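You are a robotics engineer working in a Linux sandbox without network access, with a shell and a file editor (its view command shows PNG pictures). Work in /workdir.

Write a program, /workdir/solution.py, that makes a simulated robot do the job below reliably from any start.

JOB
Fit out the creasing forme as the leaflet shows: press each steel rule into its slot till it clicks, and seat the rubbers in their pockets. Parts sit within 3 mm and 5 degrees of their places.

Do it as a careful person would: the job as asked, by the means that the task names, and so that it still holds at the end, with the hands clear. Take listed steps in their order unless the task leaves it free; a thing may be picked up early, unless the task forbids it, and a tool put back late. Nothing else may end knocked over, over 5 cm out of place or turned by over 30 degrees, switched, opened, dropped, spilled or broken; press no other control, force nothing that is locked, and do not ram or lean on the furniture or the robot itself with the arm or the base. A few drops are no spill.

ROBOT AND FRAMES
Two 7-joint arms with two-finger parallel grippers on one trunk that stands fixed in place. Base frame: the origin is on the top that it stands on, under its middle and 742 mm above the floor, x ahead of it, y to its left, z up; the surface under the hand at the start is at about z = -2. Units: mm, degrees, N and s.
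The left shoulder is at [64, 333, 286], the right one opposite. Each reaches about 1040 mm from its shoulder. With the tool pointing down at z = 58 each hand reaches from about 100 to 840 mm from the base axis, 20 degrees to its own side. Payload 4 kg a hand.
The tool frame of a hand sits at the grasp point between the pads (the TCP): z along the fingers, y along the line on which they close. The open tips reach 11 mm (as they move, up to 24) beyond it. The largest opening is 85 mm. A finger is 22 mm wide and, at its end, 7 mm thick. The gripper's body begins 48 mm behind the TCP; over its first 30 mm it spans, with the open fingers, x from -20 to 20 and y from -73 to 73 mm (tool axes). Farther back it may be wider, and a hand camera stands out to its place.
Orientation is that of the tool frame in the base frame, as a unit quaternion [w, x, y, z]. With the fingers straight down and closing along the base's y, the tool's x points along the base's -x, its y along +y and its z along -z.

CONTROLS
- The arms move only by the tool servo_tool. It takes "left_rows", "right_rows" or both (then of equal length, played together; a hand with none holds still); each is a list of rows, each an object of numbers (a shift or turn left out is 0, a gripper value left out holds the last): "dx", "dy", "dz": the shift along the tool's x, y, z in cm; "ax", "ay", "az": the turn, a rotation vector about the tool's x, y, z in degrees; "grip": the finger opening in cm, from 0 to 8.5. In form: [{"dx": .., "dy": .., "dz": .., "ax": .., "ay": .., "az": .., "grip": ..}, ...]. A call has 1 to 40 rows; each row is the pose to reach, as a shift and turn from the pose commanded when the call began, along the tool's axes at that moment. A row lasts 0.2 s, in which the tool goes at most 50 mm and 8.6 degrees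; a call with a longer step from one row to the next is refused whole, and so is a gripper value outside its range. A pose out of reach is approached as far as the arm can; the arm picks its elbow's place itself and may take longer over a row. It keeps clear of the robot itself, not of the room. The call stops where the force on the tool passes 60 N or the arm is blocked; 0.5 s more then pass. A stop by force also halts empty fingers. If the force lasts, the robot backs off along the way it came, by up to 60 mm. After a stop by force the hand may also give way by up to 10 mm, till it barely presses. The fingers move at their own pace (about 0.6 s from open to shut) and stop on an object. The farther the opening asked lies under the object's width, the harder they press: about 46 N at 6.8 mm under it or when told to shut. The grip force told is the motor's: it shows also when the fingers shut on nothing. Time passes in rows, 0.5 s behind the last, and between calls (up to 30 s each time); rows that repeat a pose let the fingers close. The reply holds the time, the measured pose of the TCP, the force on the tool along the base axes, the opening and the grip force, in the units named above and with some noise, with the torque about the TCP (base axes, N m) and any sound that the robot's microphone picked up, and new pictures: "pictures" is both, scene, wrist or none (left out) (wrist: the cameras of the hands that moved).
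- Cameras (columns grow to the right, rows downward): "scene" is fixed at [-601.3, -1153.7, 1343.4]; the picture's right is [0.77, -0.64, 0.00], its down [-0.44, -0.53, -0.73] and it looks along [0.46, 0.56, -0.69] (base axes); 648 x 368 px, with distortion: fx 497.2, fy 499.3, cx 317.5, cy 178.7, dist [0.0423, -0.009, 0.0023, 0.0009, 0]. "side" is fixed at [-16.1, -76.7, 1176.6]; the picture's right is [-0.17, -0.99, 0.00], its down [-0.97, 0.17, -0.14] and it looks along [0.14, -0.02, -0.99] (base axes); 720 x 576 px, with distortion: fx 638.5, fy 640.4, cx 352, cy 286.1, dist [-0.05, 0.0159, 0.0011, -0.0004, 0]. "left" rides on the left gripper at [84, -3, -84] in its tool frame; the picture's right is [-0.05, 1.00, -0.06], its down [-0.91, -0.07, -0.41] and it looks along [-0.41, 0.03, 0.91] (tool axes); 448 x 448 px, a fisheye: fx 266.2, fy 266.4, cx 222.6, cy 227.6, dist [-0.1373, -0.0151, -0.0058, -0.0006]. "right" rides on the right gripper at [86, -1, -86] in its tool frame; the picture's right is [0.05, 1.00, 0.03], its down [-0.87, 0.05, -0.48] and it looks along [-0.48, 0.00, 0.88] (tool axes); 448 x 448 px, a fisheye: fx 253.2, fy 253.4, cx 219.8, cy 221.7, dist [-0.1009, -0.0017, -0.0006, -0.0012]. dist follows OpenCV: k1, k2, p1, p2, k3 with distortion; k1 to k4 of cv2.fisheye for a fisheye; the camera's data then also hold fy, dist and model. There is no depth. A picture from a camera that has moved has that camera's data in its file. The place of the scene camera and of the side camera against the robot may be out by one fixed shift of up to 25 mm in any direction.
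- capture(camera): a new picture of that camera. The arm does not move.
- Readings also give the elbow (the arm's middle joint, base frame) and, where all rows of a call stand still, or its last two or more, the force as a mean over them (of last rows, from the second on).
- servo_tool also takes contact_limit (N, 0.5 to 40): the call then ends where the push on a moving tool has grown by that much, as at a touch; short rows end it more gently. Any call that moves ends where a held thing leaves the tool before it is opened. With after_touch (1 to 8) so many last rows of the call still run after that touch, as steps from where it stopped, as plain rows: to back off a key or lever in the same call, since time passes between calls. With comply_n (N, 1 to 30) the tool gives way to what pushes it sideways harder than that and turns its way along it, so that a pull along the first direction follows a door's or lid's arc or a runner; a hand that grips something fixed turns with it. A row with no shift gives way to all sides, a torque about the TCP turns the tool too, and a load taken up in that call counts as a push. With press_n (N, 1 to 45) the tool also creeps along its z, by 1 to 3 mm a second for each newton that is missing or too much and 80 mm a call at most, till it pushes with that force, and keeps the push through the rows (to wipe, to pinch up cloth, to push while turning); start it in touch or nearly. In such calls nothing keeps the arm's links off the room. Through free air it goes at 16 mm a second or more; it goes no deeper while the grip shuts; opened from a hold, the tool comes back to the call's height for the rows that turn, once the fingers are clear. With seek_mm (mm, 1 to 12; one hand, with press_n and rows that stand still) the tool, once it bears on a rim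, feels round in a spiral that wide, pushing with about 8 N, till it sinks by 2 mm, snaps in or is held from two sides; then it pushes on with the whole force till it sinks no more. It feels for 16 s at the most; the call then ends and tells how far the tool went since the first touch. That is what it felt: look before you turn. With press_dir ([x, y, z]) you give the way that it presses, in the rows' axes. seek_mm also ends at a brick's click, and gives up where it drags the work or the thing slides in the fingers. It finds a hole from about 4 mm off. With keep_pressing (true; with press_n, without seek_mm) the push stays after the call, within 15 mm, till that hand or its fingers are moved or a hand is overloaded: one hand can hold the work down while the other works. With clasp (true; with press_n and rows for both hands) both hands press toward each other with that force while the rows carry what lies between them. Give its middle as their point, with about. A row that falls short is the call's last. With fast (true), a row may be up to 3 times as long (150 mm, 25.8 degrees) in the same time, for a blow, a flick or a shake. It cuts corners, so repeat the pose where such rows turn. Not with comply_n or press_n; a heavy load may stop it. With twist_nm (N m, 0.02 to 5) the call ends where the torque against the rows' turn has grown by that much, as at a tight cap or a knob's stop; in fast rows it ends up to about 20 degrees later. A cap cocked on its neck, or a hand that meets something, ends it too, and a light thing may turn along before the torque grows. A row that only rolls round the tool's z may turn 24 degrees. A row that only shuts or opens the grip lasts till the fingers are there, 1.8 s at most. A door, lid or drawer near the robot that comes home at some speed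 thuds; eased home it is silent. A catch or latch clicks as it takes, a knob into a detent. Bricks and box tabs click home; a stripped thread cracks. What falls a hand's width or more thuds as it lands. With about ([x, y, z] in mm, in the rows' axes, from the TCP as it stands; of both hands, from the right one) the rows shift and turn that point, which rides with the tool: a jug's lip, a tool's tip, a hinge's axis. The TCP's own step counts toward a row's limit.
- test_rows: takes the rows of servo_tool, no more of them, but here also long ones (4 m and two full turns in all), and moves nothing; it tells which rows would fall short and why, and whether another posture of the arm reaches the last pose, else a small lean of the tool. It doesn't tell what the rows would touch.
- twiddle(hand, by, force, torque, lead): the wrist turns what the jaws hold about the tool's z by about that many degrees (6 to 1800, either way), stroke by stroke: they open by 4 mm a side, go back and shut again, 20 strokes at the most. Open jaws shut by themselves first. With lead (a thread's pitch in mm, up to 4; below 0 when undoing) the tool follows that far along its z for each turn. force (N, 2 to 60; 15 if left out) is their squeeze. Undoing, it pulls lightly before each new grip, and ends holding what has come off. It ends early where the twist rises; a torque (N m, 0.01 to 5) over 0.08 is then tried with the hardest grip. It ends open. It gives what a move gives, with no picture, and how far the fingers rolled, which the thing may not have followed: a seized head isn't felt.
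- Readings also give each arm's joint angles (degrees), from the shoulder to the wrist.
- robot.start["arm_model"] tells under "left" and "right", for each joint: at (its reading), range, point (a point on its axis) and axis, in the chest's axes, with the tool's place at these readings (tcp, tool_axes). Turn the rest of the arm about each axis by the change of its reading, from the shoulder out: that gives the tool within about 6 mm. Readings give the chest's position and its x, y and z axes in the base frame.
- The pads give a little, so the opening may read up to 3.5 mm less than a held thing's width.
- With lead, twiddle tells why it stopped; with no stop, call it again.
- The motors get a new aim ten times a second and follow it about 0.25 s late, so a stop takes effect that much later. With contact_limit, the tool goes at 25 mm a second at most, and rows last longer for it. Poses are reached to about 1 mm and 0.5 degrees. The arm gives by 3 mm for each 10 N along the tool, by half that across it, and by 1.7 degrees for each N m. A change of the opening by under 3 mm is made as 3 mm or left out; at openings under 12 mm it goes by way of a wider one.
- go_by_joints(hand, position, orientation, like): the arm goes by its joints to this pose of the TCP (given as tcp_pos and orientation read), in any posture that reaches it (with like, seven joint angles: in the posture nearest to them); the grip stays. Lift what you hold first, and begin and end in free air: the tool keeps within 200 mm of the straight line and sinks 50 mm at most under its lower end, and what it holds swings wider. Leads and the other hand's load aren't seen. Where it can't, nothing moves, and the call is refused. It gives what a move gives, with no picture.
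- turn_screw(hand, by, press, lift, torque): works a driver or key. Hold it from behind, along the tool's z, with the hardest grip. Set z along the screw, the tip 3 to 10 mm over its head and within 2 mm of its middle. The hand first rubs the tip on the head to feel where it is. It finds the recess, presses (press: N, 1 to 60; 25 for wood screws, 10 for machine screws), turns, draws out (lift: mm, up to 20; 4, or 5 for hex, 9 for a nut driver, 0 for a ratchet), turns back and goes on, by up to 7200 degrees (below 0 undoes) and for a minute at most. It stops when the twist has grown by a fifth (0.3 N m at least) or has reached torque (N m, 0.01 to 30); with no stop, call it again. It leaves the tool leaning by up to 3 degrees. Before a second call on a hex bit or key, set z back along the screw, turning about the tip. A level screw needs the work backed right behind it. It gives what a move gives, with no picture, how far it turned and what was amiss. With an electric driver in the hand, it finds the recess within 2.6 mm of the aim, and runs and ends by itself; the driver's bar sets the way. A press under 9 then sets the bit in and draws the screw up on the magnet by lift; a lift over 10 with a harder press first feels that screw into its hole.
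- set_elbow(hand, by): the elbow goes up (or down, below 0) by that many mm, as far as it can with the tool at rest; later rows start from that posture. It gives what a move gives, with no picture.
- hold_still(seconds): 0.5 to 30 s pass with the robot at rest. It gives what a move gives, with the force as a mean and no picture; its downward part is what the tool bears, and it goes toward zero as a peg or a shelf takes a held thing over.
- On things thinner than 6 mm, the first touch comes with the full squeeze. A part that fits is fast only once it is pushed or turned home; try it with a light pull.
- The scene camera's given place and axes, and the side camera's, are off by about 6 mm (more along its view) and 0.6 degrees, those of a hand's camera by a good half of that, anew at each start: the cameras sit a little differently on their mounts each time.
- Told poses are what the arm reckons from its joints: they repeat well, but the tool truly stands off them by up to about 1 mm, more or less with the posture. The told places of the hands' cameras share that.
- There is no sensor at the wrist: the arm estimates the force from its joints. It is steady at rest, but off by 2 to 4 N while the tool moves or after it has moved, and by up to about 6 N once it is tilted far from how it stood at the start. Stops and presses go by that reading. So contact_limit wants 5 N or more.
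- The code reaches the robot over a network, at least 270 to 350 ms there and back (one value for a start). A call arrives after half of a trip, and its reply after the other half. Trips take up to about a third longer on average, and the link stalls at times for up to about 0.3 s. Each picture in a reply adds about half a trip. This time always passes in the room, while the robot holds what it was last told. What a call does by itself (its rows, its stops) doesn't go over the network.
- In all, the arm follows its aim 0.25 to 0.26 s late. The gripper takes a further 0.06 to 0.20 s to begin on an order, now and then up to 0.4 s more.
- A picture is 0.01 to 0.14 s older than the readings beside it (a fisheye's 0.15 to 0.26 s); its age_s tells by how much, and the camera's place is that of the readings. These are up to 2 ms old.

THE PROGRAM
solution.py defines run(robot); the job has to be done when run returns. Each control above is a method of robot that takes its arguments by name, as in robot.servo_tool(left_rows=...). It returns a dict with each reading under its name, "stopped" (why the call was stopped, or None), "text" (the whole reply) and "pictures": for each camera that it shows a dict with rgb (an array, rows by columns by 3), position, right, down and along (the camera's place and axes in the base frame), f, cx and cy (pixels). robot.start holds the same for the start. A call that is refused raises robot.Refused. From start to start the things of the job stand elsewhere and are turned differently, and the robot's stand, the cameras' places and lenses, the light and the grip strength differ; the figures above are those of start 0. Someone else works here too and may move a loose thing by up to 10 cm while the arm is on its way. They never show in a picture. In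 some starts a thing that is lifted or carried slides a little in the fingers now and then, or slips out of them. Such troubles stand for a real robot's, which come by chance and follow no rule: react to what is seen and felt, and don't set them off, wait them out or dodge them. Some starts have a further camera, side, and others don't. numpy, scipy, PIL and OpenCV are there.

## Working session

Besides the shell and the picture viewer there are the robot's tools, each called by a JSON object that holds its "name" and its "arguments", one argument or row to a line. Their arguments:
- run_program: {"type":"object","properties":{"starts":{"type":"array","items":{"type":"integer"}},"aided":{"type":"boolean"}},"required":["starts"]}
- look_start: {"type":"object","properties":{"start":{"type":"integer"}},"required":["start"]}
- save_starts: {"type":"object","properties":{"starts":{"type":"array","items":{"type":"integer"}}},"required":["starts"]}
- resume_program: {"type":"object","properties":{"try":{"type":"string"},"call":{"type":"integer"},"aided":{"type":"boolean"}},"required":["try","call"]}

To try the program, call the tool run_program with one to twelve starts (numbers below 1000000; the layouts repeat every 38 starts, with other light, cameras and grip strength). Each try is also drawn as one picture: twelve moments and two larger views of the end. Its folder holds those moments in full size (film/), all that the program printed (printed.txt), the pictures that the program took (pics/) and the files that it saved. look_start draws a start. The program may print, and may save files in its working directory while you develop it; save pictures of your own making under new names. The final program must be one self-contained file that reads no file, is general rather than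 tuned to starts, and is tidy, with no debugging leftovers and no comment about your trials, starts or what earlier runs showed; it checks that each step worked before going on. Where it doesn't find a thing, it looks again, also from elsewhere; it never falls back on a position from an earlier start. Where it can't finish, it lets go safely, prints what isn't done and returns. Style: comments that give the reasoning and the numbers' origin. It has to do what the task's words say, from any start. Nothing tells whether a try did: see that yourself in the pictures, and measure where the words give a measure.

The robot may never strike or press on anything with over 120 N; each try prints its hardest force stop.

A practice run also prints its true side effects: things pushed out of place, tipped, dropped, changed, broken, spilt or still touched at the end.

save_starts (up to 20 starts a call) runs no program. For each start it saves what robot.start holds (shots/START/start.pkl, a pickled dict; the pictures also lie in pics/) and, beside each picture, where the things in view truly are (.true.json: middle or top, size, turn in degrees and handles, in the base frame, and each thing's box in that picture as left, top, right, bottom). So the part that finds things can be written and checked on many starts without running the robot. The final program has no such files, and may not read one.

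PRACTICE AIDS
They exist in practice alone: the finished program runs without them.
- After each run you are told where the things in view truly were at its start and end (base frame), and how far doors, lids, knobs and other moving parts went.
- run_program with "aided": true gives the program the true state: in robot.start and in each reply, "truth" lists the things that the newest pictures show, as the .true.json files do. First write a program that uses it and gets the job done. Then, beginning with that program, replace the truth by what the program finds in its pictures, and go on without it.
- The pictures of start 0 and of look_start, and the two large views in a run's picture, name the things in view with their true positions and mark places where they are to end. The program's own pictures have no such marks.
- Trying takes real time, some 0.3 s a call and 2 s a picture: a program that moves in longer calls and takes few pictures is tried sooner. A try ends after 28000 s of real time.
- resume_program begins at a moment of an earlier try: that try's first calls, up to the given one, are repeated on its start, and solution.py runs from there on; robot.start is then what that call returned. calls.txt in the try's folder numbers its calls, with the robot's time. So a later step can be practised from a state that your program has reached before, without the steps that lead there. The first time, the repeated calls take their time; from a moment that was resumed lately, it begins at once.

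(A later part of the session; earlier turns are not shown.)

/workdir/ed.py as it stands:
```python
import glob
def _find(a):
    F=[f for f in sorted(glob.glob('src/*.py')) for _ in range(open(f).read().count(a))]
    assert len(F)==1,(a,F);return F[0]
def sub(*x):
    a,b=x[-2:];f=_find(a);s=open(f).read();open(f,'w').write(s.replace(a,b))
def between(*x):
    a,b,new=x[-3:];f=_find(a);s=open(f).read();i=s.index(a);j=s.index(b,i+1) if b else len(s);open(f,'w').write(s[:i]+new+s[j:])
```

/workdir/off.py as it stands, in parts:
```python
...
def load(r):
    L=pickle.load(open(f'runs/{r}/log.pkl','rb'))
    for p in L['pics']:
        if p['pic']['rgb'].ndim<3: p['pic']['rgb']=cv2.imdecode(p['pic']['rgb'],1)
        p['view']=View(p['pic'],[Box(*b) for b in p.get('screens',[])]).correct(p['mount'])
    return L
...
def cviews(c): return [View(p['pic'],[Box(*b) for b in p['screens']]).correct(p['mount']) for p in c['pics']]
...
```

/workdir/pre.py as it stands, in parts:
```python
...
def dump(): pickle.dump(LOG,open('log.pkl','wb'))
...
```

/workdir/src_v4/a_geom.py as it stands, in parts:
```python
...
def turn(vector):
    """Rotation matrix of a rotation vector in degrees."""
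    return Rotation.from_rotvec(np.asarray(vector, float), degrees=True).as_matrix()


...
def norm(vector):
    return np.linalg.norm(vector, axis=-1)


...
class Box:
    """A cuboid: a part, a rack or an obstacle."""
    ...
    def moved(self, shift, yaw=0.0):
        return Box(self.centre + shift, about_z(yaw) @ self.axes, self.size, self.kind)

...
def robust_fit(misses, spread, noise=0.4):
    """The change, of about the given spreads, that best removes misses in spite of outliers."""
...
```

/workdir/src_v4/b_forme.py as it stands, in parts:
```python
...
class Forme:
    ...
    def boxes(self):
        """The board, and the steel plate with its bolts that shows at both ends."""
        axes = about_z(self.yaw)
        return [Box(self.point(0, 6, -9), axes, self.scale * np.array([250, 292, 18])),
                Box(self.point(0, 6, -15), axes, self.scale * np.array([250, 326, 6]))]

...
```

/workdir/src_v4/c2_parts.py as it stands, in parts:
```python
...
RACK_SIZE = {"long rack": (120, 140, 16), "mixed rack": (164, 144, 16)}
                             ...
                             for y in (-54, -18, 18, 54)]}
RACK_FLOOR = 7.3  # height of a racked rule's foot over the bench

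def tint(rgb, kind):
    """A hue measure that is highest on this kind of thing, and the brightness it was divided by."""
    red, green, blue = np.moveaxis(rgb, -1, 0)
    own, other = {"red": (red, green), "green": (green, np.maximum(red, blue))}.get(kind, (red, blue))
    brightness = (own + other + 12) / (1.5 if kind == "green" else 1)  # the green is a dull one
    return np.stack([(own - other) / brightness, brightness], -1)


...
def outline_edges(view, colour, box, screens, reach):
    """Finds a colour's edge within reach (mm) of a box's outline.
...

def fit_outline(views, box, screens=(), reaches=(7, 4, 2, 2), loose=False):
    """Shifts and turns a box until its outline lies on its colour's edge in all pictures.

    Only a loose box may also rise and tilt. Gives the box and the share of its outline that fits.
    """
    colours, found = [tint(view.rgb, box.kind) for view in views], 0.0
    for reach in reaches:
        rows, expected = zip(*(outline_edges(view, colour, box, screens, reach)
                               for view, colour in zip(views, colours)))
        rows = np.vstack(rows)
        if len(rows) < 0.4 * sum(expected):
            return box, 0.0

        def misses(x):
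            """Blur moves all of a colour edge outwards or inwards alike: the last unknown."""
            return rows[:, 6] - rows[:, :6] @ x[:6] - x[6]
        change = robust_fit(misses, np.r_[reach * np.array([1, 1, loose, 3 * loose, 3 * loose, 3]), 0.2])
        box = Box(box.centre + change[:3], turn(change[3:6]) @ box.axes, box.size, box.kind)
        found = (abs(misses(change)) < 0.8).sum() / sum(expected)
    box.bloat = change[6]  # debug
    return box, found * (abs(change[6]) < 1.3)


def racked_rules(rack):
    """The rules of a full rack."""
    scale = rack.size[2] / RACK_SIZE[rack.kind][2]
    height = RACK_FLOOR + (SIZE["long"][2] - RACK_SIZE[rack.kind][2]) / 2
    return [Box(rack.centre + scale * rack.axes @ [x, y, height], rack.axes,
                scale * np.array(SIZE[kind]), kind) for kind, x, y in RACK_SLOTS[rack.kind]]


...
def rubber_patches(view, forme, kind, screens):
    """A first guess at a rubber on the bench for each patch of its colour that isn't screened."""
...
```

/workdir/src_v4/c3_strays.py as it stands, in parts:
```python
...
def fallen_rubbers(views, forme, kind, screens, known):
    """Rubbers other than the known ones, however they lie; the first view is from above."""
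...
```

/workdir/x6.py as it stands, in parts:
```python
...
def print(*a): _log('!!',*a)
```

View /workdir/v/a.png

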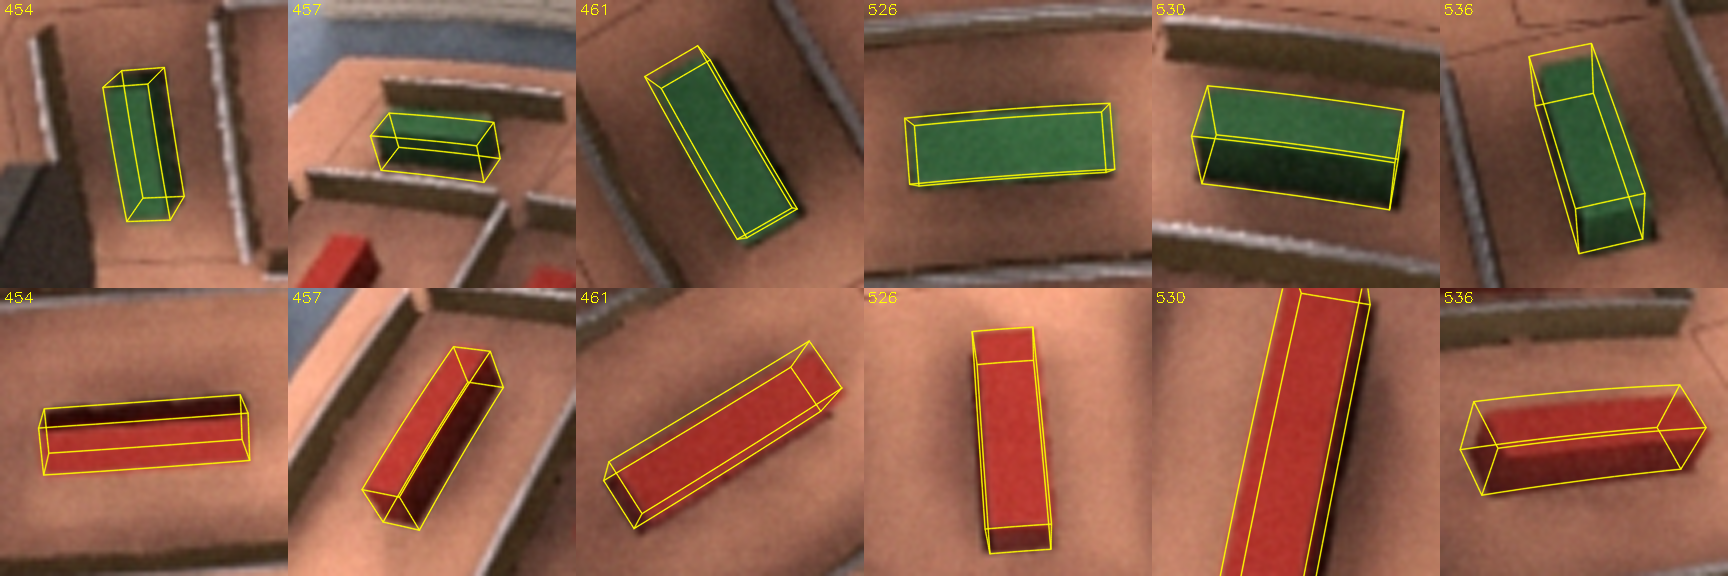

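```bash
cd /workdir && cat > mkrub.py <<'E'
from off import *
C=[]
for r in sorted(os.listdir('runs')):
    if r[:3] not in('026','029','031','032','033'): continue
    L=pickle.load(open(f'runs/{r}/log.pkl','rb'));S=L['states'];last=None
    for p in L['pics']:
        d=250 if 'inspect' in p['who'] else 200 if 'look_for_rubber' in p['who'] else None
        if d is None: last=None;continue
        pt=p['position']+p['axes']@(np.array([84,0,-84])+d*np.array([-0.26,0,0.97]))
        if last is None or norm(last['pt']-pt)>9 or len(last['pics'])==3 or last['pics'][0]['side']!=p['side']:
            k=[n for n in S if n<=p['call']]
            last=dict(run=r,pt=pt,d=d,pics=[],state=S[max(k)] if k else None);C.append(last)
        last['pics'].append(p)
C=[c for c in C if len(c['pics'])>1 and c['state']]
print(len(C),sum(c['d']==250 for c in C));pickle.dump(C,open('rub.pkl','wb'))
E
python3 mkrub.py
python3 - <<'E'
import os;os.chdir('/workdir')
from ed import *
between('def fit_outline(', '\n\ndef racked_rules', '''def fit_outline(views, box, screens=(), reaches=(7, 4, 2, 2), loose=False):
    """Shifts and turns a box until its outline lies on its colour's edge in all pictures.

    Only a loose box may also rise and tilt. Gives the box and the share of its outline that fits.
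    """
    colours, found = [tint(view.rgb, box.kind) for view in views], 0.0
    drifts = np.zeros((len(views), 3))  # against the first picture: the arm's error goes with its posture
    for reach in reaches:
        rows, expected = zip(*(outline_edges(view, colour, box.moved(drift), screens, reach)
                               for view, colour, drift in zip(views, colours, drifts)))
        rows, source = np.vstack(rows), np.repeat(range(len(views)), list(map(len, rows)))
        if len(rows) < 0.4 * sum(expected):
            return box, 0.0

        def misses(x):
            """After shift and turn comes blur, which moves all of a colour edge outwards or inwards."""
            shifts = x[:3] + (x[7:].reshape(-1, 3) - drifts)[source]
            return rows[:, 6] - (rows[:, :3] * shifts).sum(1) - rows[:, 3:6] @ x[3:6] - x[6]
        spread = reach * np.array([1, 1, loose, 3 * loose, 3 * loose, 3])
        change = robust_fit(misses, np.r_[spread, 0.2, DRIFT * (np.arange(drifts.size) > 2)])
        box = Box(box.centre + change[:3], turn(change[3:6]) @ box.axes, box.size, box.kind)
        found = (abs(misses(change)) < 0.8).sum() / sum(expected)
        drifts = change[7:].reshape(-1, 3)
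    box.bloat = change[6]  # debug
    return box, found * (abs(change[6]) < 1.3)
''')
sub('RACK_FLOOR = 7.3','DRIFT = 0.5\nRACK_FLOOR = 7.3')
E
cat > t_drift.py <<'E'
from off import *
debug=lambda *a:None
C=pickle.load(open('rub.pkl','rb'));DRIFT=float(sys.argv[1]);out=[]
for n,c in enumerate(C):
    if c['d']!=200: continue
    for p in c['pics']: p['pic']['rgb']=cv2.imdecode(p['pic']['rgb'],1)
    V=cviews(c);f=Forme(c['pics'][0]['forme']);S=c['state']
    T=[t for t in c['pics'][0]['truth'] if t['name'].startswith('ej') and norm((t['centre']-c['pt'])[:2])<40]
    for t in T[:1]:
        k='red' if max(t['size'])/f.scale>43 else 'green'
        filled=[Box(*b) for b in S['filled'].values() if norm(b[0]-t['centre'])>8]
        racks=[Box(*b) for b,v in S['sighted'] if b[3] in RACK_SIZE]
        scr=[Box(*b) for b in S['leaflet']]+f.boxes()+filled+racks
        G=[g for g in rubber_patches(V[0],f,k,[Box(b.centre,b.axes,b.size+5) for b in filled if b.kind==k]) if norm((g.centre-t['centre'])[:2])<25]
        _rp=rubber_patches;rubber_patches=lambda *a:G[:1]
        R=fallen_rubbers(V,f,k,scr,[]);rubber_patches=_rp
        tt=min(t['tilt'],180-t['tilt'])
        if not R: out.append((n,c['run'][:3]+c['run'][9:],c['pics'][0]['call'],tt,None,None));continue
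        r=R[0];out.append((n,c['run'][:3]+c['run'][9:],c['pics'][0]['call'],tt,round(np.degrees(np.arccos(min(1,abs(r.axes[2,2]))))),(r.centre-t['centre']).round(1)))
ok=[o for o in out if o[4] is not None];E=np.array([o[5] for o in ok])
print(DRIFT,len(out),'missed',[o[:4] for o in out if o[4] is None],'rms',np.sqrt((E**2).mean(0)),'max',abs(E).max(0))
print('  wrong',[o[:5] for o in ok if abs(o[3]-o[4])>15])
E
(timeout 570 python3 t_drift.py 0 > o1.txt 2>&1 &  timeout 570 python3 t_drift.py 0.5 > o2.txt 2>&1; wait); cat o1.txt o2.txt
```

```text
291 73
# fallen rubber [342.5 160.    7.4] [0. 0. 1.] 0.0
# fallen rubber [392.44 253.35  11.21] [-0.15 -0.15  0.98] 0.9047619047619048
# fallen rubber [692.5 210.    7.4] [0. 0. 1.] 0.0
# fallen rubber [338.75 -10.     7.4 ] [0. 0. 1.] 0.0
# fallen rubber [345.   176.25   7.4 ] [0. 0. 1.] 0.0
# fallen rubber [349.64  28.18  22.12] [-0.01  0.98  0.21] 0.9414758269720103
# fallen rubber [393.01 253.06  10.92] [-0.16 -0.23  0.96] 0.67524115755627
# fallen rubber [340.   108.75   7.4 ] [0. 0. 1.] 0.0
# fallen rubber [344.24 165.48  19.26] [-0.1   0.92 -0.39] 0.37671232876712324
# fallen rubber [361.03 250.21   9.04] [-0.1  -0.01  1.  ] 0.8879781420765027
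# fallen rubber [703.46 245.07   7.4 ] [0. 0. 1.] 0.0
# fallen rubber [337.5 -27.5   7.4] [0. 0. 1.] 0.0
# fallen rubber [342.5  108.75   7.4 ] [0. 0. 1.] 0.0
# fallen rubber [349.33 167.13  36.39] [-1.   -0.06 -0.05] 0.5102040816326531
# fallen rubber [361.99 249.31   8.89] [-0.1   0.99  0.12] 0.9105431309904154
# fallen rubber [331.25 108.75   7.4 ] [0. 0. 1.] 0.0
# fallen rubber [345.64 165.97  21.94] [-0.01  1.    0.06] 0.7190635451505017
# fallen rubber [361.76 250.     9.4 ] [-0.09  0.99  0.12] 0.9567901234567902
# fallen rubber [337.5 -25.    7.4] [0. 0. 1.] 0.0
# fallen rubber [342.5  108.75   7.4 ] [0. 0. 1.] 0.0
# fallen rubber [344.96 166.16  21.02] [-0.04  1.    0.05] 0.728476821192053
# fallen rubber [361.56 250.8    8.7 ] [-0.09  0.99  0.13] 0.9638554216867469
# fallen rubber [337.5 -25.    7.4] [0. 0. 1.] 0.0
# fallen rubber [342.5 110.    7.4] [0. 0. 1.] 0.0
# fallen rubber [346.66 166.75  36.36] [-0.99 -0.09  0.08] 0.49270072992700725
# fallen rubber [361.63 250.99   8.31] [-0.08  0.99  0.13] 0.9487951807228915
# fallen rubber [337.5  -15.     6.82] [0. 0. 1.] 0.0
# fallen rubber [341.17  52.29  22.22] [0.01 1.   0.  ] 0.9713375796178344
# fallen rubber [342.46 118.44  21.82] [0.01 1.   0.03] 0.8626760563380282
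# fallen rubber [344.43 169.29  20.25] [-0.01 -0.06  1.  ] 0.549645390070922
# fallen rubber [337.98  -7.72  21.38] [0.   0.99 0.11] 0.738831615120275
# fallen rubber [341.05  52.32  22.22] [0.01 1.   0.01] 0.963172804532578
# fallen rubber [342.42 119.75  21.18] [-0.03  1.   -0.05] 0.7288135593220338
# fallen rubber [345.   175.     6.82] [0. 0. 1.] 0.0
# fallen rubber [338.71  -8.32  22.6 ] [-0.01  1.    0.01] 0.7761194029850746
# fallen rubber [343.5  117.78  22.11] [0.03 1.   0.01] 0.987460815047022
# fallen rubber [345.68 168.01  21.46] [0.01 0.87 0.5 ] 0.7439446366782008
# fallen rubber [352.4   36.09  24.88] [-0.02 -0.04  1.  ] 0.9807073954983923
# fallen rubber [342.55  -9.59  24.57] [-1.    0.01  0.02] 0.4117647058823529
# fallen rubber [343.34 118.7   21.74] [-0.    1.    0.07] 0.9344262295081968
# fallen rubber [345.  175.    7.4] [0. 0. 1.] 0.0
# fallen rubber [352.16  36.77  23.73] [-0.   -0.04  1.  ] 0.9615384615384617
# fallen rubber [342.96  -9.7   23.94] [-1.    0.05  0.07] 0.4233870967741936
# fallen rubber [342.5 112.5   7.4] [0. 0. 1.] 0.0
# fallen rubber [345.   176.25   7.4 ] [0. 0. 1.] 0.0
# fallen rubber [351.28  62.11  21.55] [-0.01  1.   -0.05] 0.8771929824561404
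# fallen rubber [175.41  47.95   4.37] [-0.01  0.33  0.94] 0.8717948717948718
# fallen rubber [426.71 341.34   4.87] [-0.01  1.    0.09] 1.0
# fallen rubber [533.75 712.5    7.4 ] [0. 0. 1.] 0.0
# fallen rubber [261.25  46.25   7.4 ] [0. 0. 1.] 0.0
# fallen rubber [419.93 326.52   4.91] [-0.15  0.98  0.1 ] 0.9761904761904762
# fallen rubber [751.25 343.75   7.4 ] [0. 0. 1.] 0.0
# fallen rubber [755.  397.5   7.4] [0. 0. 1.] 0.0
# fallen rubber [755.  442.5   7.4] [0. 0. 1.] 0.0
# fallen rubber [413.05 312.31   4.08] [-0.14  0.99  0.09] 0.9764705882352941
# fallen rubber [263.75  45.     7.4 ] [0. 0. 1.] 0.0
# fallen rubber [404.71 295.58   5.  ] [0.01 0.99 0.12] 0.8658536585365854
# fallen rubber [271.09  56.43  24.87] [0.13 0.68 0.73] 0.3896103896103896
# fallen rubber [473.21 294.59   6.51] [ 0.03 -0.01  1.  ] 0.9285714285714286
# fallen rubber [805.   446.25   7.4 ] [0. 0. 1.] 0.0
# fallen rubber [257.5   38.75   7.4 ] [0. 0. 1.] 0.0
# fallen rubber [472.86 283.77   6.8 ] [ 0.02 -0.01  1.  ] 0.9397590361445783
# fallen rubber [788.12 420.62   7.4 ] [0. 0. 1.] 0.0
# fallen rubber [ 354.14 -147.84   24.51] [ 0.02 -0.01  1.  ] 0.9807073954983923
# fallen rubber [419.37  93.8    6.25] [0.   0.09 1.  ] 0.7008086253369273
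# fallen rubber [ 316.19 -186.93    6.8 ] [0. 0. 1.] 0.0
# fallen rubber [ 343.49 -294.9     4.44] [0.02 0.99 0.12] 0.8787878787878788
# fallen rubber [ 317.49 -205.11    7.21] [0. 0. 1.] 0.0
# fallen rubber [ 322.9  -140.24    7.21] [0. 0. 1.] 0.0
# fallen rubber [343.84 -79.25  23.58] [-0.01  1.    0.06] 0.9717868338557994
# fallen rubber [506.83 199.16   5.46] [-0.01  0.13  0.99] 0.6676136363636364
# fallen rubber [ 319.07 -204.01    7.21] [0. 0. 1.] 0.0
# fallen rubber [ 325.24 -139.6     7.21] [0. 0. 1.] 0.0
# fallen rubber [330.27 -76.66  20.88] [-0.02  0.99 -0.14] 0.9279778393351802
# fallen rubber [506.86 199.35   7.11] [-0.02  0.12  0.99] 0.7142857142857143
# fallen rubber [ 307.46 -216.87    7.21] [0. 0. 1.] 0.0
# fallen rubber [ 317.5  -151.25    7.21] [0. 0. 1.] 0.0
# fallen rubber [459.6   83.54   6.94] [-0. -0.  1.] 0.9680851063829787
# fallen rubber [-72.5  107.5    7.21] [0. 0. 1.] 0.0
# fallen rubber [121.69  73.94   5.76] [0. 0. 1.] 0.7692307692307693
# fallen rubber [291.26 -68.93  23.43] [ 0.04  1.   -0.08] 0.9271523178807948
# fallen rubber [121.1   74.72   5.21] [-0.  0.  1.] 0.7564102564102564
# fallen rubber [289.07 -72.7   24.44] [0.06 0.99 0.16] 0.8650519031141869
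# fallen rubber [122.01  74.04   6.01] [0.   0.02 1.  ] 0.7435897435897436
# fallen rubber [289.49 -73.    23.48] [0.02 1.   0.09] 0.8275862068965517
# fallen rubber [122.    74.02   6.78] [0.01 0.02 1.  ] 0.7564102564102564
# fallen rubber [289.58 -75.04  23.78] [ 0.05 -0.35  0.93] 0.6739811912225706
# fallen rubber [287.66 -74.75  24.19] [ 0.06 -0.95  0.32] 0.9106529209621993
# fallen rubber [122.07  74.29   6.01] [-0.01 -0.    1.  ] 0.75
# fallen rubber [288.6  -74.81  23.52] [ 0.01 -1.    0.08] 0.9090909090909091
# fallen rubber [289.39 -75.54  23.66] [0.   0.99 0.12] 0.7765151515151516
# fallen rubber [121.71  74.55   5.79] [0.   0.01 1.  ] 0.7692307692307693
# fallen rubber [289.11 -74.68  23.82] [0.05 0.99 0.13] 0.8576642335766423
# fallen rubber [123.05  73.6    7.89] [-0.02 -0.01  1.  ] 0.7692307692307693
# fallen rubber [288.8  -74.66  23.44] [ 0.    1.   -0.05] 0.8506944444444445
# fallen rubber [121.38  74.69   5.82] [-0.01  0.03  1.  ] 0.7692307692307693
# fallen rubber [288.66 -74.94  23.16] [-0.01  1.   -0.05] 0.7326007326007327
# fallen rubber [121.85  74.12   6.32] [0.   0.01 1.  ] 0.7692307692307693
# fallen rubber [289.34 -74.87  23.4 ] [0.06 1.   0.08] 0.7407407407407407
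# fallen rubber [121.19  74.78   5.07] [0.   0.01 1.  ] 0.7564102564102564
# fallen rubber [288.52 -74.68  23.6 ] [ 0.05 -0.24  0.97] 0.7518796992481204
# fallen rubber [-63.75 215.     6.8 ] [0. 0. 1.] 0.0
# fallen rubber [121.35  73.54   5.23] [-0.04 -0.04  1.  ] 1.0
# fallen rubber [ 318.22 -195.65   21.81] [0. 0. 1.] 0.9404388714733543
# fallen rubber [ 324.11 -134.33   21.86] [ 0.04  0.99 -0.16] 0.3401360544217687
# fallen rubber [329.37 -74.04  22.84] [ 0.01 -0.11  0.99] 0.9003215434083601
# fallen rubber [334.4  -12.6   22.69] [ 0.01 -0.29  0.96] 0.7070707070707071
# fallen rubber [287.81 -75.17  23.88] [ 0.03  1.   -0.03] 0.9523809523809523
# fallen rubber [120.16  74.74   6.28] [-0.06  0.03  1.  ] 0.9431818181818182
# fallen rubber [288.21 -75.5   23.34] [-0.03  1.    0.05] 0.6666666666666666
# fallen rubber [ 126.36 -183.89    6.07] [0.02 0.02 1.  ] 0.9764705882352941
# fallen rubber [ 405.7  -295.7     6.15] [-0.01 -0.01  1.  ] 0.96875
# fallen rubber [345.45 267.97   5.72] [-0.01  1.    0.09] 0.9629629629629629
# fallen rubber [474.5  277.33   7.07] [-0.02  0.02  1.  ] 1.0
# fallen rubber [286.21 -64.92  23.83] [0.01 0.63 0.77] 0.8038585209003215
# fallen rubber [296.25 146.25   5.31] [0. 0. 1.] 0.0
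# fallen rubber [313.96  27.21  24.99] [-0.03  0.01  1.  ] 0.9868421052631579
# fallen rubber [286.49 -62.26  22.15] [ 0.02  0.75 -0.66] 0.8854166666666666
# fallen rubber [291.1   13.48   5.31] [0. 0. 1.] 0.0
# fallen rubber [293.21  71.63  21.75] [0.01 0.04 1.  ] 0.7798165137614678
# fallen rubber [298.75 153.75   5.31] [0. 0. 1.] 0.0
# fallen rubber [385.76 268.16   5.5 ] [-0.02  0.03  1.  ] 0.9333333333333333
# fallen rubber [339.45 160.76  24.35] [-0.13  0.98 -0.16] 0.8390804597701149
# fallen rubber [378.22 128.79   5.31] [0. 0. 1.] 0.0
# fallen rubber [326.85 170.62  23.03] [-0.08  0.99  0.08] 0.7777777777777778
# fallen rubber [380.   126.25   5.31] [0. 0. 1.] 0.0
# fallen rubber [204.85  11.59  23.06] [-0.01  0.74 -0.67] 0.945054945054945
# fallen rubber [391.25 141.25   5.79] [0. 0. 1.] 0.0
# fallen rubber [286.97 -57.65  21.82] [-0.01  0.93 -0.37] 0.5392156862745099
# fallen rubber [290.73   7.67  24.5 ] [-0.01  0.62  0.78] 0.6086956521739131
# fallen rubber [294.43  63.3   22.78] [ 0.01  0.99 -0.16] 0.8414239482200647
# fallen rubber [298.75 141.25   5.79] [0. 0. 1.] 0.0
# fallen rubber [210.05  11.89  23.59] [ 0.1   0.38 -0.92] 0.45454545454545453
# fallen rubber [376.3  131.14  21.84] [ 0.01 -0.02  1.  ] 0.9007352941176471
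# fallen rubber [72.08 78.95  6.12] [-0.01  0.    1.  ] 1.0
# fallen rubber [ 75.53 186.3    5.49] [-0.02 -0.03  1.  ] 0.967032967032967
# fallen rubber [156.77  -1.33   5.38] [0.02 0.99 0.13] 0.9693877551020408
# fallen rubber [ 75.05 186.5    5.19] [-0.02 -0.04  1.  ] 0.98989898989899
# fallen rubber [136.46  41.78   5.25] [0.03 0.87 0.5 ] 0.7142857142857143
# fallen rubber [336.25 -77.5    6.  ] [0. 0. 1.] 0.0
# fallen rubber [141.31 106.48   5.76] [0.01 0.01 1.  ] 0.9791666666666666
# fallen rubber [314.91 401.49  17.01] [0.23 0.46 0.86] 0.4584527220630373
# fallen rubber [317.7   45.56  24.51] [-0.04 -0.07  1.  ] 0.9473684210526315
# fallen rubber [321.35 -78.74   6.  ] [0. 0. 1.] 0.0
# fallen rubber [ 323.35 -142.34    6.  ] [0. 0. 1.] 0.0
# fallen rubber [323.73 419.51   6.1 ] [0.03 0.97 0.26] 0.927601809954751
# fallen rubber [316.25  53.75   5.69] [0. 0. 1.] 0.0
# fallen rubber [ 322.84 -129.02   22.53] [-0.02  0.67  0.74] 0.8159722222222223
# fallen rubber [320.   -72.5    5.69] [0. 0. 1.] 0.0
# fallen rubber [358.92 -21.8   21.69] [0.01 0.99 0.1 ] 0.9307875894988067
# fallen rubber [ 608.75 -106.25    5.69] [0. 0. 1.] 0.0
# fallen rubber [298.75  62.5    5.69] [0. 0. 1.] 0.0
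# fallen rubber [ 323.37 -128.87   21.71] [-0.02  0.33  0.94] 0.993485342019544
# fallen rubber [322.52 -70.86  23.47] [0.03 0.96 0.29] 0.775
# fallen rubber [321.1   -7.55  19.  ] [-0.02  0.96 -0.27] 0.6402439024390244
# fallen rubber [339.45  -7.44   5.69] [0. 0. 1.] 0.0
# fallen rubber [  58.03 -165.54    6.44] [0.04 0.03 1.  ] 0.551948051948052
# fallen rubber [ 283.51 -245.14    5.63] [-0.04 -0.01  1.  ] 0.9047619047619048
# fallen rubber [ 740.61 -348.72    5.15] [ 0.26 -0.26  0.93] 0.45643153526970953
# fallen rubber [ 108.35 -137.4     6.12] [0.01 0.   1.  ] 0.9759036144578314
# fallen rubber [273.75  22.5   -0.54] [0. 0. 1.] 0.0
# fallen rubber [435.3  132.53  13.77] [-0.   -0.08  1.  ] 0.9195402298850576
# fallen rubber [ -73.75 -110.      7.07] [0. 0. 1.] 0.0
# fallen rubber [ 197.36 -190.11    6.65] [-0.   -0.01  1.  ] 0.9887640449438202
# fallen rubber [ 532.18 -339.62   -0.65] [-0.05  0.98 -0.19] 0.9047619047619048
# fallen rubber [ 770.93 -317.04   -0.34] [-0.9   0.02 -0.43] 0.35802469135802467
# fallen rubber [342.2  370.33   1.67] [0.   0.03 1.  ] 0.9895833333333334
# fallen rubber [409.36 204.26   2.59] [0.01 0.   1.  ] 0.9777777777777777
# fallen rubber [509.8  448.2    1.83] [-0.02  0.    1.  ] 0.7494145199063231
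# fallen rubber [ 271.96 -366.21    1.89] [ 0.01 -0.    1.  ] 0.99
# fallen rubber [ 517.76 -217.      0.17] [-0.02  0.47  0.88] 0.6334231805929919
# fallen rubber [341.23  54.97  16.78] [ 0.01  1.   -0.01] 0.6845238095238095
# fallen rubber [346.3   -1.81  14.33] [-0.01  0.06  1.  ] 0.8840579710144928
# fallen rubber [353.18 -60.5   14.94] [0.01 0.77 0.63] 0.5732484076433121
# fallen rubber [ 360.09 -123.65    1.  ] [0. 0. 1.] 0.0
# fallen rubber [ 89.03 140.2    2.36] [0.   0.03 1.  ] 0.9484536082474226
# fallen rubber [360.96 -11.06   2.58] [0. 0. 1.] 0.0
# fallen rubber [ 993.67 -193.33    6.92] [-0.02 -0.04  1.  ] 0.9456521739130435
# fallen rubber [300.54  96.28  21.32] [0.   0.03 1.  ] 0.9246575342465753
# fallen rubber [ 404.74 -153.02   11.3 ] [0.06 0.04 1.  ] 0.445859872611465
# fallen rubber [363.32  84.93  20.48] [ 0.   -0.04  1.  ] 0.9773371104815864
# fallen rubber [ 329.54 -179.32    5.18] [-0.02 -0.03  1.  ] 1.0
# fallen rubber [324.76 -59.73   3.26] [0.   1.   0.04] 0.8125
# fallen rubber [282.5  202.5    4.77] [0. 0. 1.] 0.0
# fallen rubber [288.74  85.18   4.77] [0. 0. 1.] 0.0
# fallen rubber [382.62  54.31  19.3 ] [-0.01  1.    0.01] 0.9491525423728814
# fallen rubber [283.75 218.75   5.04] [0. 0. 1.] 0.0
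# fallen rubber [291.25  97.5    5.04] [0. 0. 1.] 0.0
# fallen rubber [ 341.74 -141.36    5.38] [ 0.01 -0.02  1.  ] 0.989247311827957
# fallen rubber [288.48 194.36  15.69] [-0.09 -0.72  0.68] 0.40229885057471265
# fallen rubber [294.72  81.2   20.85] [0.02 0.98 0.19] 0.7619047619047619
# fallen rubber [307.56  11.1   19.14] [0.01 1.   0.02] 0.9938837920489296
# fallen rubber [281.25  92.5    5.04] [0. 0. 1.] 0.0
# fallen rubber [295.    33.75   5.04] [0. 0. 1.] 0.0
# fallen rubber [311.67 -71.32   4.42] [ 0.01  0.99 -0.16] 0.90625
# fallen rubber [ 342.69 -141.39    3.61] [0.01 0.04 1.  ] 0.978021978021978
# fallen rubber [296.87 551.36   3.61] [-0.01 -0.02  1.  ] 0.9512195121951219
# fallen rubber [465.67 455.27   3.47] [-0. -0.  1.] 0.9285714285714286
# fallen rubber [658.75 633.75   5.04] [0. 0. 1.] 0.0
# fallen rubber [217.5   72.5    5.04] [0. 0. 1.] 0.0
# fallen rubber [345.1  176.14  19.87] [0.02 1.   0.  ] 0.8881578947368421
# fallen rubber [651.25 158.75   5.04] [0. 0. 1.] 0.0
# fallen rubber [153.75 762.5    5.04] [0. 0. 1.] 0.0
# fallen rubber [322.5  761.25   5.04] [0. 0. 1.] 0.0
# fallen rubber [358.75 757.5    5.04] [0. 0. 1.] 0.0
# fallen rubber [419.44 530.3    2.08] [-0.05  0.95 -0.31] 0.8
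# fallen rubber [670.34 564.58   5.04] [0. 0. 1.] 0.0
# fallen rubber [690.49 419.44  -2.82] [ 0.19  0.82 -0.53] 0.4305555555555556
# fallen rubber [729.7  345.4    5.04] [0. 0. 1.] 0.0
# fallen rubber [418.85 530.02   3.85] [-0.02 -0.05  1.  ] 0.9746835443037974
# fallen rubber [681.16 306.05  12.9 ] [-0.66  0.36  0.66] 0.4126984126984127
# fallen rubber [705.12 306.17  -0.74] [-0.12  0.89  0.43] 0.35714285714285715
# fallen rubber [786.25 377.5    5.04] [0. 0. 1.] 0.0
# fallen rubber [791.62 437.48   5.04] [0. 0. 1.] 0.0
# fallen rubber [785.71 650.59  27.28] [0.28 0.91 0.3 ] 0.2607361963190184
# fallen rubber [208.    14.16  13.37] [-0.01  1.    0.01] 1.0
# fallen rubber [  77.01 -162.54   -1.9 ] [ 0.   -0.02  1.  ] 0.9891304347826086
# fallen rubber [304.71 248.94  -1.8 ] [0. 0. 1.] 0.0
< truncated lines 221-642 >
...0. 1.] 0.0
# fallen rubber [227.92 322.61  -2.15] [-0.04 -0.07  1.  ] 0.8487084870848708
# fallen rubber [276.25  46.25  -1.8 ] [0. 0. 1.] 0.0
# fallen rubber [344.95  71.5   12.98] [-0.03  0.99 -0.15] 0.7974683544303798
# fallen rubber [225.97 322.8   -2.27] [ 0.01 -0.    1.  ] 1.0
# fallen rubber [406.01 360.74  -3.11] [0.  1.  0.1] 1.0
# fallen rubber [225.19 322.6   -2.46] [0.02 0.02 1.  ] 1.0
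# fallen rubber [429.93 371.67  -3.96] [ 0.01  1.   -0.01] 1.0
# fallen rubber [218.04 304.57 -10.  ] [ 0.41  0.91 -0.06] 0.5084745762711865
# fallen rubber [526.98 389.21  -1.93] [-0.04  1.   -0.03] 1.0
# fallen rubber [225.84 322.16  -1.36] [0.01 0.01 1.  ] 0.96875
# fallen rubber [401.47 388.52  -1.27] [ 0.02 -0.07  1.  ] 1.0
# fallen rubber [  45.55 -159.63   -1.13] [0.01 0.01 1.  ] 1.0
# fallen rubber [ 277.23 -120.78   15.37] [-0.03 -0.04  1.  ] 0.9375
# fallen rubber [293.36 -66.51  13.93] [-0.01  1.   -0.08] 0.670926517571885
# fallen rubber [231.37 301.8   -2.49] [-0.02  0.99  0.11] 0.9746835443037974
# fallen rubber [ 46.07 172.08  -3.04] [-0.    1.    0.09] 1.0
# fallen rubber [ 49.07 175.72  -2.94] [-0.01  1.    0.09] 0.956989247311828
# fallen rubber [ 49.83 174.37  -3.11] [-0.01  1.    0.09] 1.0
# fallen rubber [303.75  37.5   -1.5 ] [0. 0. 1.] 0.0
# fallen rubber [ 48.44 174.68  -3.33] [0.  1.  0.1] 0.989247311827957
# fallen rubber [ 58.36 167.86  -2.85] [-0.02  1.    0.07] 0.989247311827957
# fallen rubber [303.75  36.25  -1.5 ] [0. 0. 1.] 0.0
# fallen rubber [ 49.63 173.67  -2.92] [-0.01  1.    0.08] 1.0
# fallen rubber [304.69  36.85  -1.5 ] [0. 0. 1.] 0.0
# fallen rubber [  76.14 -162.79   -4.07] [-0.01  1.   -0.08] 0.9895833333333334
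# fallen rubber [  69.99 -170.64   -3.32] [-0.02  1.    0.02] 1.0
# fallen rubber [308.75 -58.75  -1.8 ] [0. 0. 1.] 0.0
# fallen rubber [ 314.91 -117.88   -1.8 ] [0. 0. 1.] 0.0
# fallen rubber [  77.72 -162.68   -2.1 ] [ 0.   -0.01  1.  ] 0.9891304347826086
# fallen rubber [ 168.72 -170.38   -2.24] [-0.01 -0.03  1.  ] 0.9166666666666666
# fallen rubber [221.7  -72.42  14.21] [-0.    0.79 -0.61] 0.49382716049382713
# fallen rubber [416.3  -19.68   5.95] [ 0.5   0.8  -0.33] 0.9102564102564102
# fallen rubber [609.7  135.11  -1.5 ] [0. 0. 1.] 0.0
# fallen rubber [ 462.38 -275.6    -2.48] [0.02 0.01 1.  ] 0.8658536585365854
# fallen rubber [ 737.03 -279.36   -5.58] [-0.21  0.97  0.14] 0.2568493150684932
# fallen rubber [ 260.05 -121.57   18.8 ] [ 0.02  1.   -0.07] 0.9659090909090908
# fallen rubber [ 371.15 -255.3     2.64] [-0.02  0.01  1.  ] 0.9693877551020408
# fallen rubber [ 368.08 -251.57    3.7 ] [-0.02  0.01  1.  ] 0.7638888888888888
# fallen rubber [ 446.96 -464.84    3.55] [ 0. -0.  1.] 1.0
# fallen rubber [ 339.96 -186.7     2.35] [0.01 0.05 1.  ] 0.9690721649484536
# fallen rubber [ 448.68 -469.66    0.52] [0.02 0.02 1.  ] 0.9217171717171717
# fallen rubber [ 315.48 -208.14    3.15] [ 0.03  0.99 -0.1 ] 0.89
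# fallen rubber [ 445.64 -298.23    3.65] [-0.   -0.01  1.  ] 1.0
# fallen rubber [256.88 -58.13   3.1 ] [0. 0. 1.] 0.0
# fallen rubber [271.25  72.5    3.1 ] [0. 0. 1.] 0.0
# fallen rubber [288.07 198.7    1.79] [-0.01  0.97  0.26] 0.8333333333333334
# fallen rubber [ 26.69 156.52   1.38] [-0.01  1.    0.06] 1.0
# fallen rubber [ 26.55 156.27   1.6 ] [-0.01  1.    0.05] 1.0
# fallen rubber [ 26.86 155.23   1.88] [-0.01  1.    0.06] 1.0
# fallen rubber [ 26.46 155.17   1.38] [-0.01  1.    0.04] 1.0
# fallen rubber [ 26.65 155.04   1.71] [-0.    1.    0.05] 1.0
# fallen rubber [ 26.11 156.63   1.51] [0.   1.   0.06] 1.0
# fallen rubber [ 26.98 156.21   1.82] [-0.01  1.    0.06] 1.0
# fallen rubber [ 27.33 155.8    2.04] [-0.    1.    0.06] 1.0
# fallen rubber [ 27.2  155.79   1.42] [-0.01  1.    0.03] 1.0
# fallen rubber [439.96 450.88   1.2 ] [0.   1.   0.04] 1.0
# fallen rubber [437.92 451.69   2.48] [ 0.   -0.03  1.  ] 0.9583333333333334
# fallen rubber [384.93 124.87  20.62] [ 0.    0.99 -0.11] 0.926829268292683
# fallen rubber [517.83 345.11   2.06] [0.02 0.1  0.99] 0.9466666666666667
# fallen rubber [439.67 450.64   2.29] [-0.01  0.03  1.  ] 0.9230769230769231
# fallen rubber [516.14 341.74   2.37] [ 0.01 -0.02  1.  ] 0.7272727272727273
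# fallen rubber [687.41 383.92  -4.4 ] [ 0.05  0.87 -0.5 ] 0.40476190476190477
# fallen rubber [282.19 421.09  -1.92] [-0.02 -0.01  1.  ] 0.9647058823529412
# fallen rubber [386.28 439.98  -1.36] [-0.01 -0.    1.  ] 0.9325842696629213
# fallen rubber [400.17 341.15  -0.99] [-0.04  0.02  1.  ] 0.9072164948453608
# fallen rubber [533.66 282.37   1.29] [-0.11  0.07  0.99] 0.8645833333333334
# fallen rubber [311.82  73.75  16.87] [ 0.01  0.91 -0.42] 0.5714285714285714
# fallen rubber [334.66 148.1   13.88] [ 0.    1.   -0.07] 0.8173076923076923
# fallen rubber [386.96 442.45  -1.37] [0.1  0.99 0.04] 0.9365994236311238
# fallen rubber [401.33 342.1   -1.9 ] [-0.05 -0.06  1.  ] 0.8172043010752689
# fallen rubber [310.84  73.2   14.4 ] [ 0.04  1.   -0.02] 0.7714285714285715
# fallen rubber [334.54 147.8   14.35] [ 0.01  1.   -0.09] 0.776595744680851
# fallen rubber [386.52 439.13   0.4 ] [-0.05  0.01  1.  ] 0.9063444108761329
# fallen rubber [401.02 341.83  -1.67] [-0.03 -0.11  0.99] 0.8191489361702128
# fallen rubber [311.6   73.9   17.44] [ 0.05  0.88 -0.47] 0.6363636363636364
# fallen rubber [334.47 148.1   13.89] [-0.01  1.   -0.05] 0.8227848101265823
# fallen rubber [386.22 438.54   0.97] [-0.06  0.02  1.  ] 0.9402985074626866
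# fallen rubber [400.74 342.22  -2.2 ] [-0.03  0.04  1.  ] 0.8444444444444444
# fallen rubber [311.39  73.85  17.16] [-0.04  0.92  0.4 ] 0.6021505376344086
# fallen rubber [332.34 149.54  13.6 ] [-0.    1.   -0.05] 0.8846153846153846
# fallen rubber [386.16 439.33   0.4 ] [-0.05 -0.02  1.  ] 0.8895705521472392
# fallen rubber [399.7  340.3   -0.82] [-0.02 -0.03  1.  ] 0.8191489361702128
# fallen rubber [310.4   72.49  11.61] [0.06 1.   0.01] 0.7313432835820896
# fallen rubber [330.44 149.9   13.73] [-0.01  1.   -0.06] 0.9565217391304348
# fallen rubber [386.39 439.26   0.47] [-0.05 -0.02  1.  ] 0.8333333333333333
# fallen rubber [400.85 340.78  -0.85] [-0.07  0.06  1.  ] 0.8478260869565217
# fallen rubber [386.12 440.23  -0.97] [-0.01  0.01  1.  ] 0.9876543209876543
# fallen rubber [399.94 339.99  -1.56] [ 0.02 -0.12  0.99] 0.7493540051679586
# fallen rubber [495.81 441.96  -1.79] [0.01 0.99 0.1 ] 0.967741935483871
# fallen rubber [386.11 440.31  -1.26] [-0.01  0.01  1.  ] 0.975609756097561
# fallen rubber [399.65 339.61  -2.47] [ 0.   -0.11  0.99] 0.7493540051679586
# fallen rubber [495.58 443.1   -1.05] [-0.   -0.01  1.  ] 0.9555555555555556
# fallen rubber [316.59 128.17  12.93] [0.   0.04 1.  ] 0.4659498207885305
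# fallen rubber [396.79 212.31   1.25] [-0.1   0.87  0.49] 0.8369565217391305
# fallen rubber [386.74 439.7   -0.63] [-0.07  0.05  1.  ] 0.726027397260274
# fallen rubber [305.    62.5   -1.57] [0. 0. 1.] 0.0
# fallen rubber [310.12 122.49  -1.57] [0. 0. 1.] 0.0
# fallen rubber [396.8  211.29   2.29] [-0.1   0.98  0.19] 0.9789473684210527
# fallen rubber [303.75  62.5   -1.57] [0. 0. 1.] 0.0
# fallen rubber [316.77 128.19  13.39] [-0.01  0.07  1.  ] 0.5376344086021506
# fallen rubber [396.15 212.75   1.88] [-0.11  0.98  0.15] 0.9361702127659575
# fallen rubber [305.    62.5   -1.57] [0. 0. 1.] 0.0
# fallen rubber [316.42 128.61  13.32] [-0.01  0.07  1.  ] 0.4838709677419355
# fallen rubber [396.12 212.89   2.13] [-0.1   0.98  0.18] 0.9787234042553191
# fallen rubber [707.5  -11.25  -1.57] [0. 0. 1.] 0.0
# fallen rubber [316.66 128.63  13.35] [-0.    0.05  1.  ] 0.5253623188405797
# fallen rubber [396.1  213.24   2.07] [-0.1   0.98  0.17] 0.9574468085106383
# fallen rubber [313.46 122.73  -1.57] [0. 0. 1.] 0.0
# fallen rubber [396.06 213.4    1.77] [-0.11  0.98  0.15] 0.9042553191489362
# fallen rubber [ 95.21 145.4   -2.71] [0.01 1.   0.03] 1.0
# fallen rubber [324.08  11.5   -1.39] [0. 0. 1.] 0.0
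# fallen rubber [330.1   67.49  -1.39] [0. 0. 1.] 0.0
# fallen rubber [336.15 127.51  -1.39] [0. 0. 1.] 0.0
# fallen rubber [147.42  98.41  -3.67] [0.   1.   0.03] 1.0
# fallen rubber [318.75  11.25  -1.39] [0. 0. 1.] 0.0
# fallen rubber [325.    70.    -1.39] [0. 0. 1.] 0.0
# fallen rubber [ 95.66 145.62  -0.89] [ 0.01 -0.04  1.  ] 1.0
# fallen rubber [ 126.86 -212.66   -2.96] [0.02 0.01 1.  ] 0.7220708446866484
# fallen rubber [ 344.02 -226.55   -3.04] [ 0.    0.99 -0.15] 0.8352941176470589
# fallen rubber [ 423.24 -333.35   -2.09] [ 0.01 -0.03  1.  ] 0.9512195121951219
# fallen rubber [ 700.53 -287.34   -9.  ] [-0.39  0.92 -0.05] 0.436241610738255
# fallen rubber [ 757.2  -299.02  -28.31] [-0.73  0.07  0.68] 0.47297297297297297
# fallen rubber [ 693.83 -218.79   -4.63] [ 0.25  0.79 -0.56] 0.43283582089552236
# fallen rubber [ 766.7  -255.42  -12.6 ] [-0.01  0.83  0.56] 0.34375
# fallen rubber [ 778.52 -320.63   -1.39] [0. 0. 1.] 0.0
# fallen rubber [ 863.13 -427.56   -1.39] [0. 0. 1.] 0.0
# fallen rubber [ 148.64 -136.47   -2.  ] [0.07 1.   0.06] 0.9512195121951219
# fallen rubber [282.04 -98.9   13.27] [-0.    0.02  1.  ] 0.9420289855072463
# fallen rubber [417.69  18.76  19.8 ] [ 0.01  0.9  -0.43] 0.4844961240310077
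# fallen rubber [263.11 -29.9   21.88] [-0.02  1.   -0.01] 0.89171974522293
# fallen rubber [-80.49  82.15   0.41] [0.07 0.98 0.2 ] 0.46153846153846156
# fallen rubber [264.82 -27.38  20.88] [ 0.01 -0.17  0.99] 0.892193308550186
# fallen rubber [426.25  85.     6.92] [0. 0. 1.] 0.0
# fallen rubber [257.8  -20.07  23.21] [-0.01  0.99  0.1 ] 0.9512195121951219
# fallen rubber [-73.75 -60.     6.92] [0. 0. 1.] 0.0
# fallen rubber [-66.11 164.93  10.03] [ 0.25  0.84 -0.48] 0.3395061728395062
# fallen rubber [ 100.57 -127.34    6.8 ] [0.   0.02 1.  ] 0.9506172839506173
# fallen rubber [ 187.5  -123.75    6.76] [0. 0. 1.] 0.0
# fallen rubber [362.99   8.59  21.98] [-0.01 -0.03  1.  ] 0.9116809116809117
# fallen rubber [706.52 319.52   1.69] [ 0.01 -0.01  1.  ] 1.0
# fallen rubber [887.83 671.64   2.22] [0. 0. 1.] 0.0
# fallen rubber [289.25 207.25   2.22] [0. 0. 1.] 0.0
# fallen rubber [316.25 125.     2.22] [0. 0. 1.] 0.0
# fallen rubber [342.46  49.32  18.17] [ 0.    0.67 -0.74] 0.2903225806451613
# fallen rubber [344.32 -12.65  17.32] [-0.   -0.01  1.  ] 0.9061488673139159
# fallen rubber [346.25 -81.25   2.22] [0. 0. 1.] 0.0
# fallen rubber [ 636.49 -208.33    2.22] [0. 0. 1.] 0.0
# fallen rubber [ 637.75 -185.75    2.22] [0. 0. 1.] 0.0
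# fallen rubber [ 636.08 -162.93    2.22] [0. 0. 1.] 0.0
# fallen rubber [ 636.62 -140.12    2.22] [0. 0. 1.] 0.0
# fallen rubber [300.51 214.68   1.38] [ 0.01 -0.68 -0.73] 0.5351170568561873
# fallen rubber [341.06 114.15  17.15] [ 0.   -0.01  1.  ] 0.9392265193370165
# fallen rubber [341.26  44.92   2.22] [0. 0. 1.] 0.0
# fallen rubber [343.75 -23.75   2.22] [0. 0. 1.] 0.0
# fallen rubber [346.25 -91.25   2.22] [0. 0. 1.] 0.0
# fallen rubber [303.17 207.08   2.79] [-0.    0.87 -0.49] 0.5111821086261981
# fallen rubber [340.3  114.12  18.75] [ 0.02 -0.1   0.99] 0.75
# fallen rubber [342.26  50.71  18.06] [ 0.   -0.07  1.  ] 0.9090909090909091
# fallen rubber [345.   -18.75   2.22] [0. 0. 1.] 0.0
# fallen rubber [348.55 -86.97   2.22] [0. 0. 1.] 0.0
# fallen rubber [323.75  60.     2.22] [0. 0. 1.] 0.0
# fallen rubber [345.    -7.5    2.22] [0. 0. 1.] 0.0
# fallen rubber [347.07 -76.05  16.79] [ 0.03 -0.01  1.  ] 0.9150326797385622
# fallen rubber [255.   -23.75   2.22] [0. 0. 1.] 0.0
# fallen rubber [419.26 117.01  16.42] [0.01 0.03 1.  ] 0.8540925266903914
# fallen rubber [503.02 369.27  -0.5 ] [ 0.02  1.   -0.01] 0.9042553191489362
# fallen rubber [738.75 410.     2.22] [0. 0. 1.] 0.0
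# fallen rubber [457.56 452.16   1.49] [ 0.01 -0.    1.  ] 0.9333333333333333
# fallen rubber [266.6  -15.8   16.18] [0.03 0.09 1.  ] 0.8734939759036143
# fallen rubber [344.08 -12.83  17.14] [0.01 0.06 1.  ] 0.9385113268608415
# fallen rubber [342.49  50.15  19.95] [ 0.01  0.97 -0.26] 0.49079754601226994
# fallen rubber [346.25 -82.5    2.22] [0. 0. 1.] 0.0
# fallen rubber [642.25 -61.75   2.22] [0. 0. 1.] 0.0
# fallen rubber [653.75 -46.25   2.22] [0. 0. 1.] 0.0
# fallen rubber [679.66 -11.68   2.22] [0. 0. 1.] 0.0
# fallen rubber [340.89 114.05  18.11] [-0.    0.06  1.  ] 0.9316770186335402
# fallen rubber [341.26  44.83   2.22] [0. 0. 1.] 0.0
# fallen rubber [343.75 -23.75   2.22] [0. 0. 1.] 0.0
# fallen rubber [346.25 -91.25   2.22] [0. 0. 1.] 0.0
# fallen rubber [299.87 198.88  11.13] [0.02 0.88 0.47] 0.5362318840579711
# fallen rubber [341.29 120.4    2.22] [0. 0. 1.] 0.0
# fallen rubber [342.32  50.73  17.95] [ 0.01 -0.07  1.  ] 0.9242424242424242
# fallen rubber [345.   -18.75   2.22] [0. 0. 1.] 0.0
# fallen rubber [348.75 -86.25   2.22] [0. 0. 1.] 0.0
# fallen rubber [318.01  57.19   2.22] [0. 0. 1.] 0.0
# fallen rubber [344.04 -11.89  16.73] [ 0.12  0.02 -0.99] 0.4377104377104377
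# fallen rubber [346.77 -75.63  15.78] [ 0.06 -0.01  1.  ] 0.8689458689458691
# fallen rubber [255.75 -24.     2.22] [0. 0. 1.] 0.0
# fallen rubber [419.62 116.13  16.78] [0.01 0.02 1.  ] 0.889679715302491
# fallen rubber [309.37 159.92  20.41] [ 0.    0.72 -0.69] 0.5902777777777778
# fallen rubber [315.9  100.71  21.09] [0.02 0.05 1.  ] 0.6013745704467354
# fallen rubber [322.97  41.17  20.99] [0.01 0.07 1.  ] 0.9246575342465755
# fallen rubber [329.61 -17.92  21.5 ] [0.   0.05 1.  ] 0.8503401360544218
# fallen rubber [316.22 100.69  21.53] [-0.    0.93 -0.38] 0.6397306397306397
# fallen rubber [322.83  40.76  20.75] [ 0.06 -0.02  1.  ] 0.5034722222222223
# fallen rubber [329.25 -17.88  20.55] [ 0.01 -0.01  1.  ] 0.9401709401709402
# fallen rubber [248.58  35.5   20.52] [ 0.02  0.75 -0.66] 0.4150197628458498
# fallen rubber [381.19 168.7   20.17] [-0.01  0.01  1.  ] 0.8801498127340824
# fallen rubber [ 220.41 -252.56    2.23] [0.01 0.01 1.  ] 0.9879518072289156
# fallen rubber [364.41 319.22   5.72] [0.   0.02 1.  ] 0.9888888888888889
# fallen rubber [696.54 107.69   5.29] [0. 0. 1.] 0.0
# fallen rubber [211.68  11.49  21.63] [0.01 0.07 1.  ] 0.9731543624161074
0.5 164 missed [] rms [63.31 61.49  4.81] max [278.6 293.   17.9]
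  wrong [(5, '02611', 1770, 79, 0), (14, '02611', 1943, 0, 90), (18, '02611', 2058, 90, 20), (31, '02614', 2413, 90, 0), (33, '02614', 2440, 90, 0), (35, '02614', 2465, 90, 0), (37, '02614', 2491, 90, 0), (43, '02614', 2546, 90, 71), (45, '02614', 2569, 90, 0), (48, '02614', 2614, 90, 0), (50, '02614', 2639, 90, 0), (52, '02614', 2665, 90, 0), (54, '02614', 2690, 90, 0), (56, '02614', 2715, 90, 0), (61, '02614', 2771, 90, 0), (65, '02616', 2722, 0, 39), (77, '02616', 2996, 90, 38), (80, '0268', 859, 90, 0), (82, '0268', 910, 90, 0), (87, '0268', 1039, 90, 42), (127, '03120', 468, 1, 90), (140, '03222', 1340, 90, 0), (154, '03222', 1755, 90, 72), (159, '03223', 1175, 90, 0), (160, '03223', 1198, 90, 0), (162, '03223', 1228, 90, 0), (213, '03225', 1205, 90, 62), (214, '03225', 1220, 90, 67), (216, '03225', 1259, 90, 0), (218, '03225', 1334, 82, 60), (231, '03225', 1678, 90, 0), (243, '03327', 491, 90, 0), (279, '03350', 453, 0, 68)]
```

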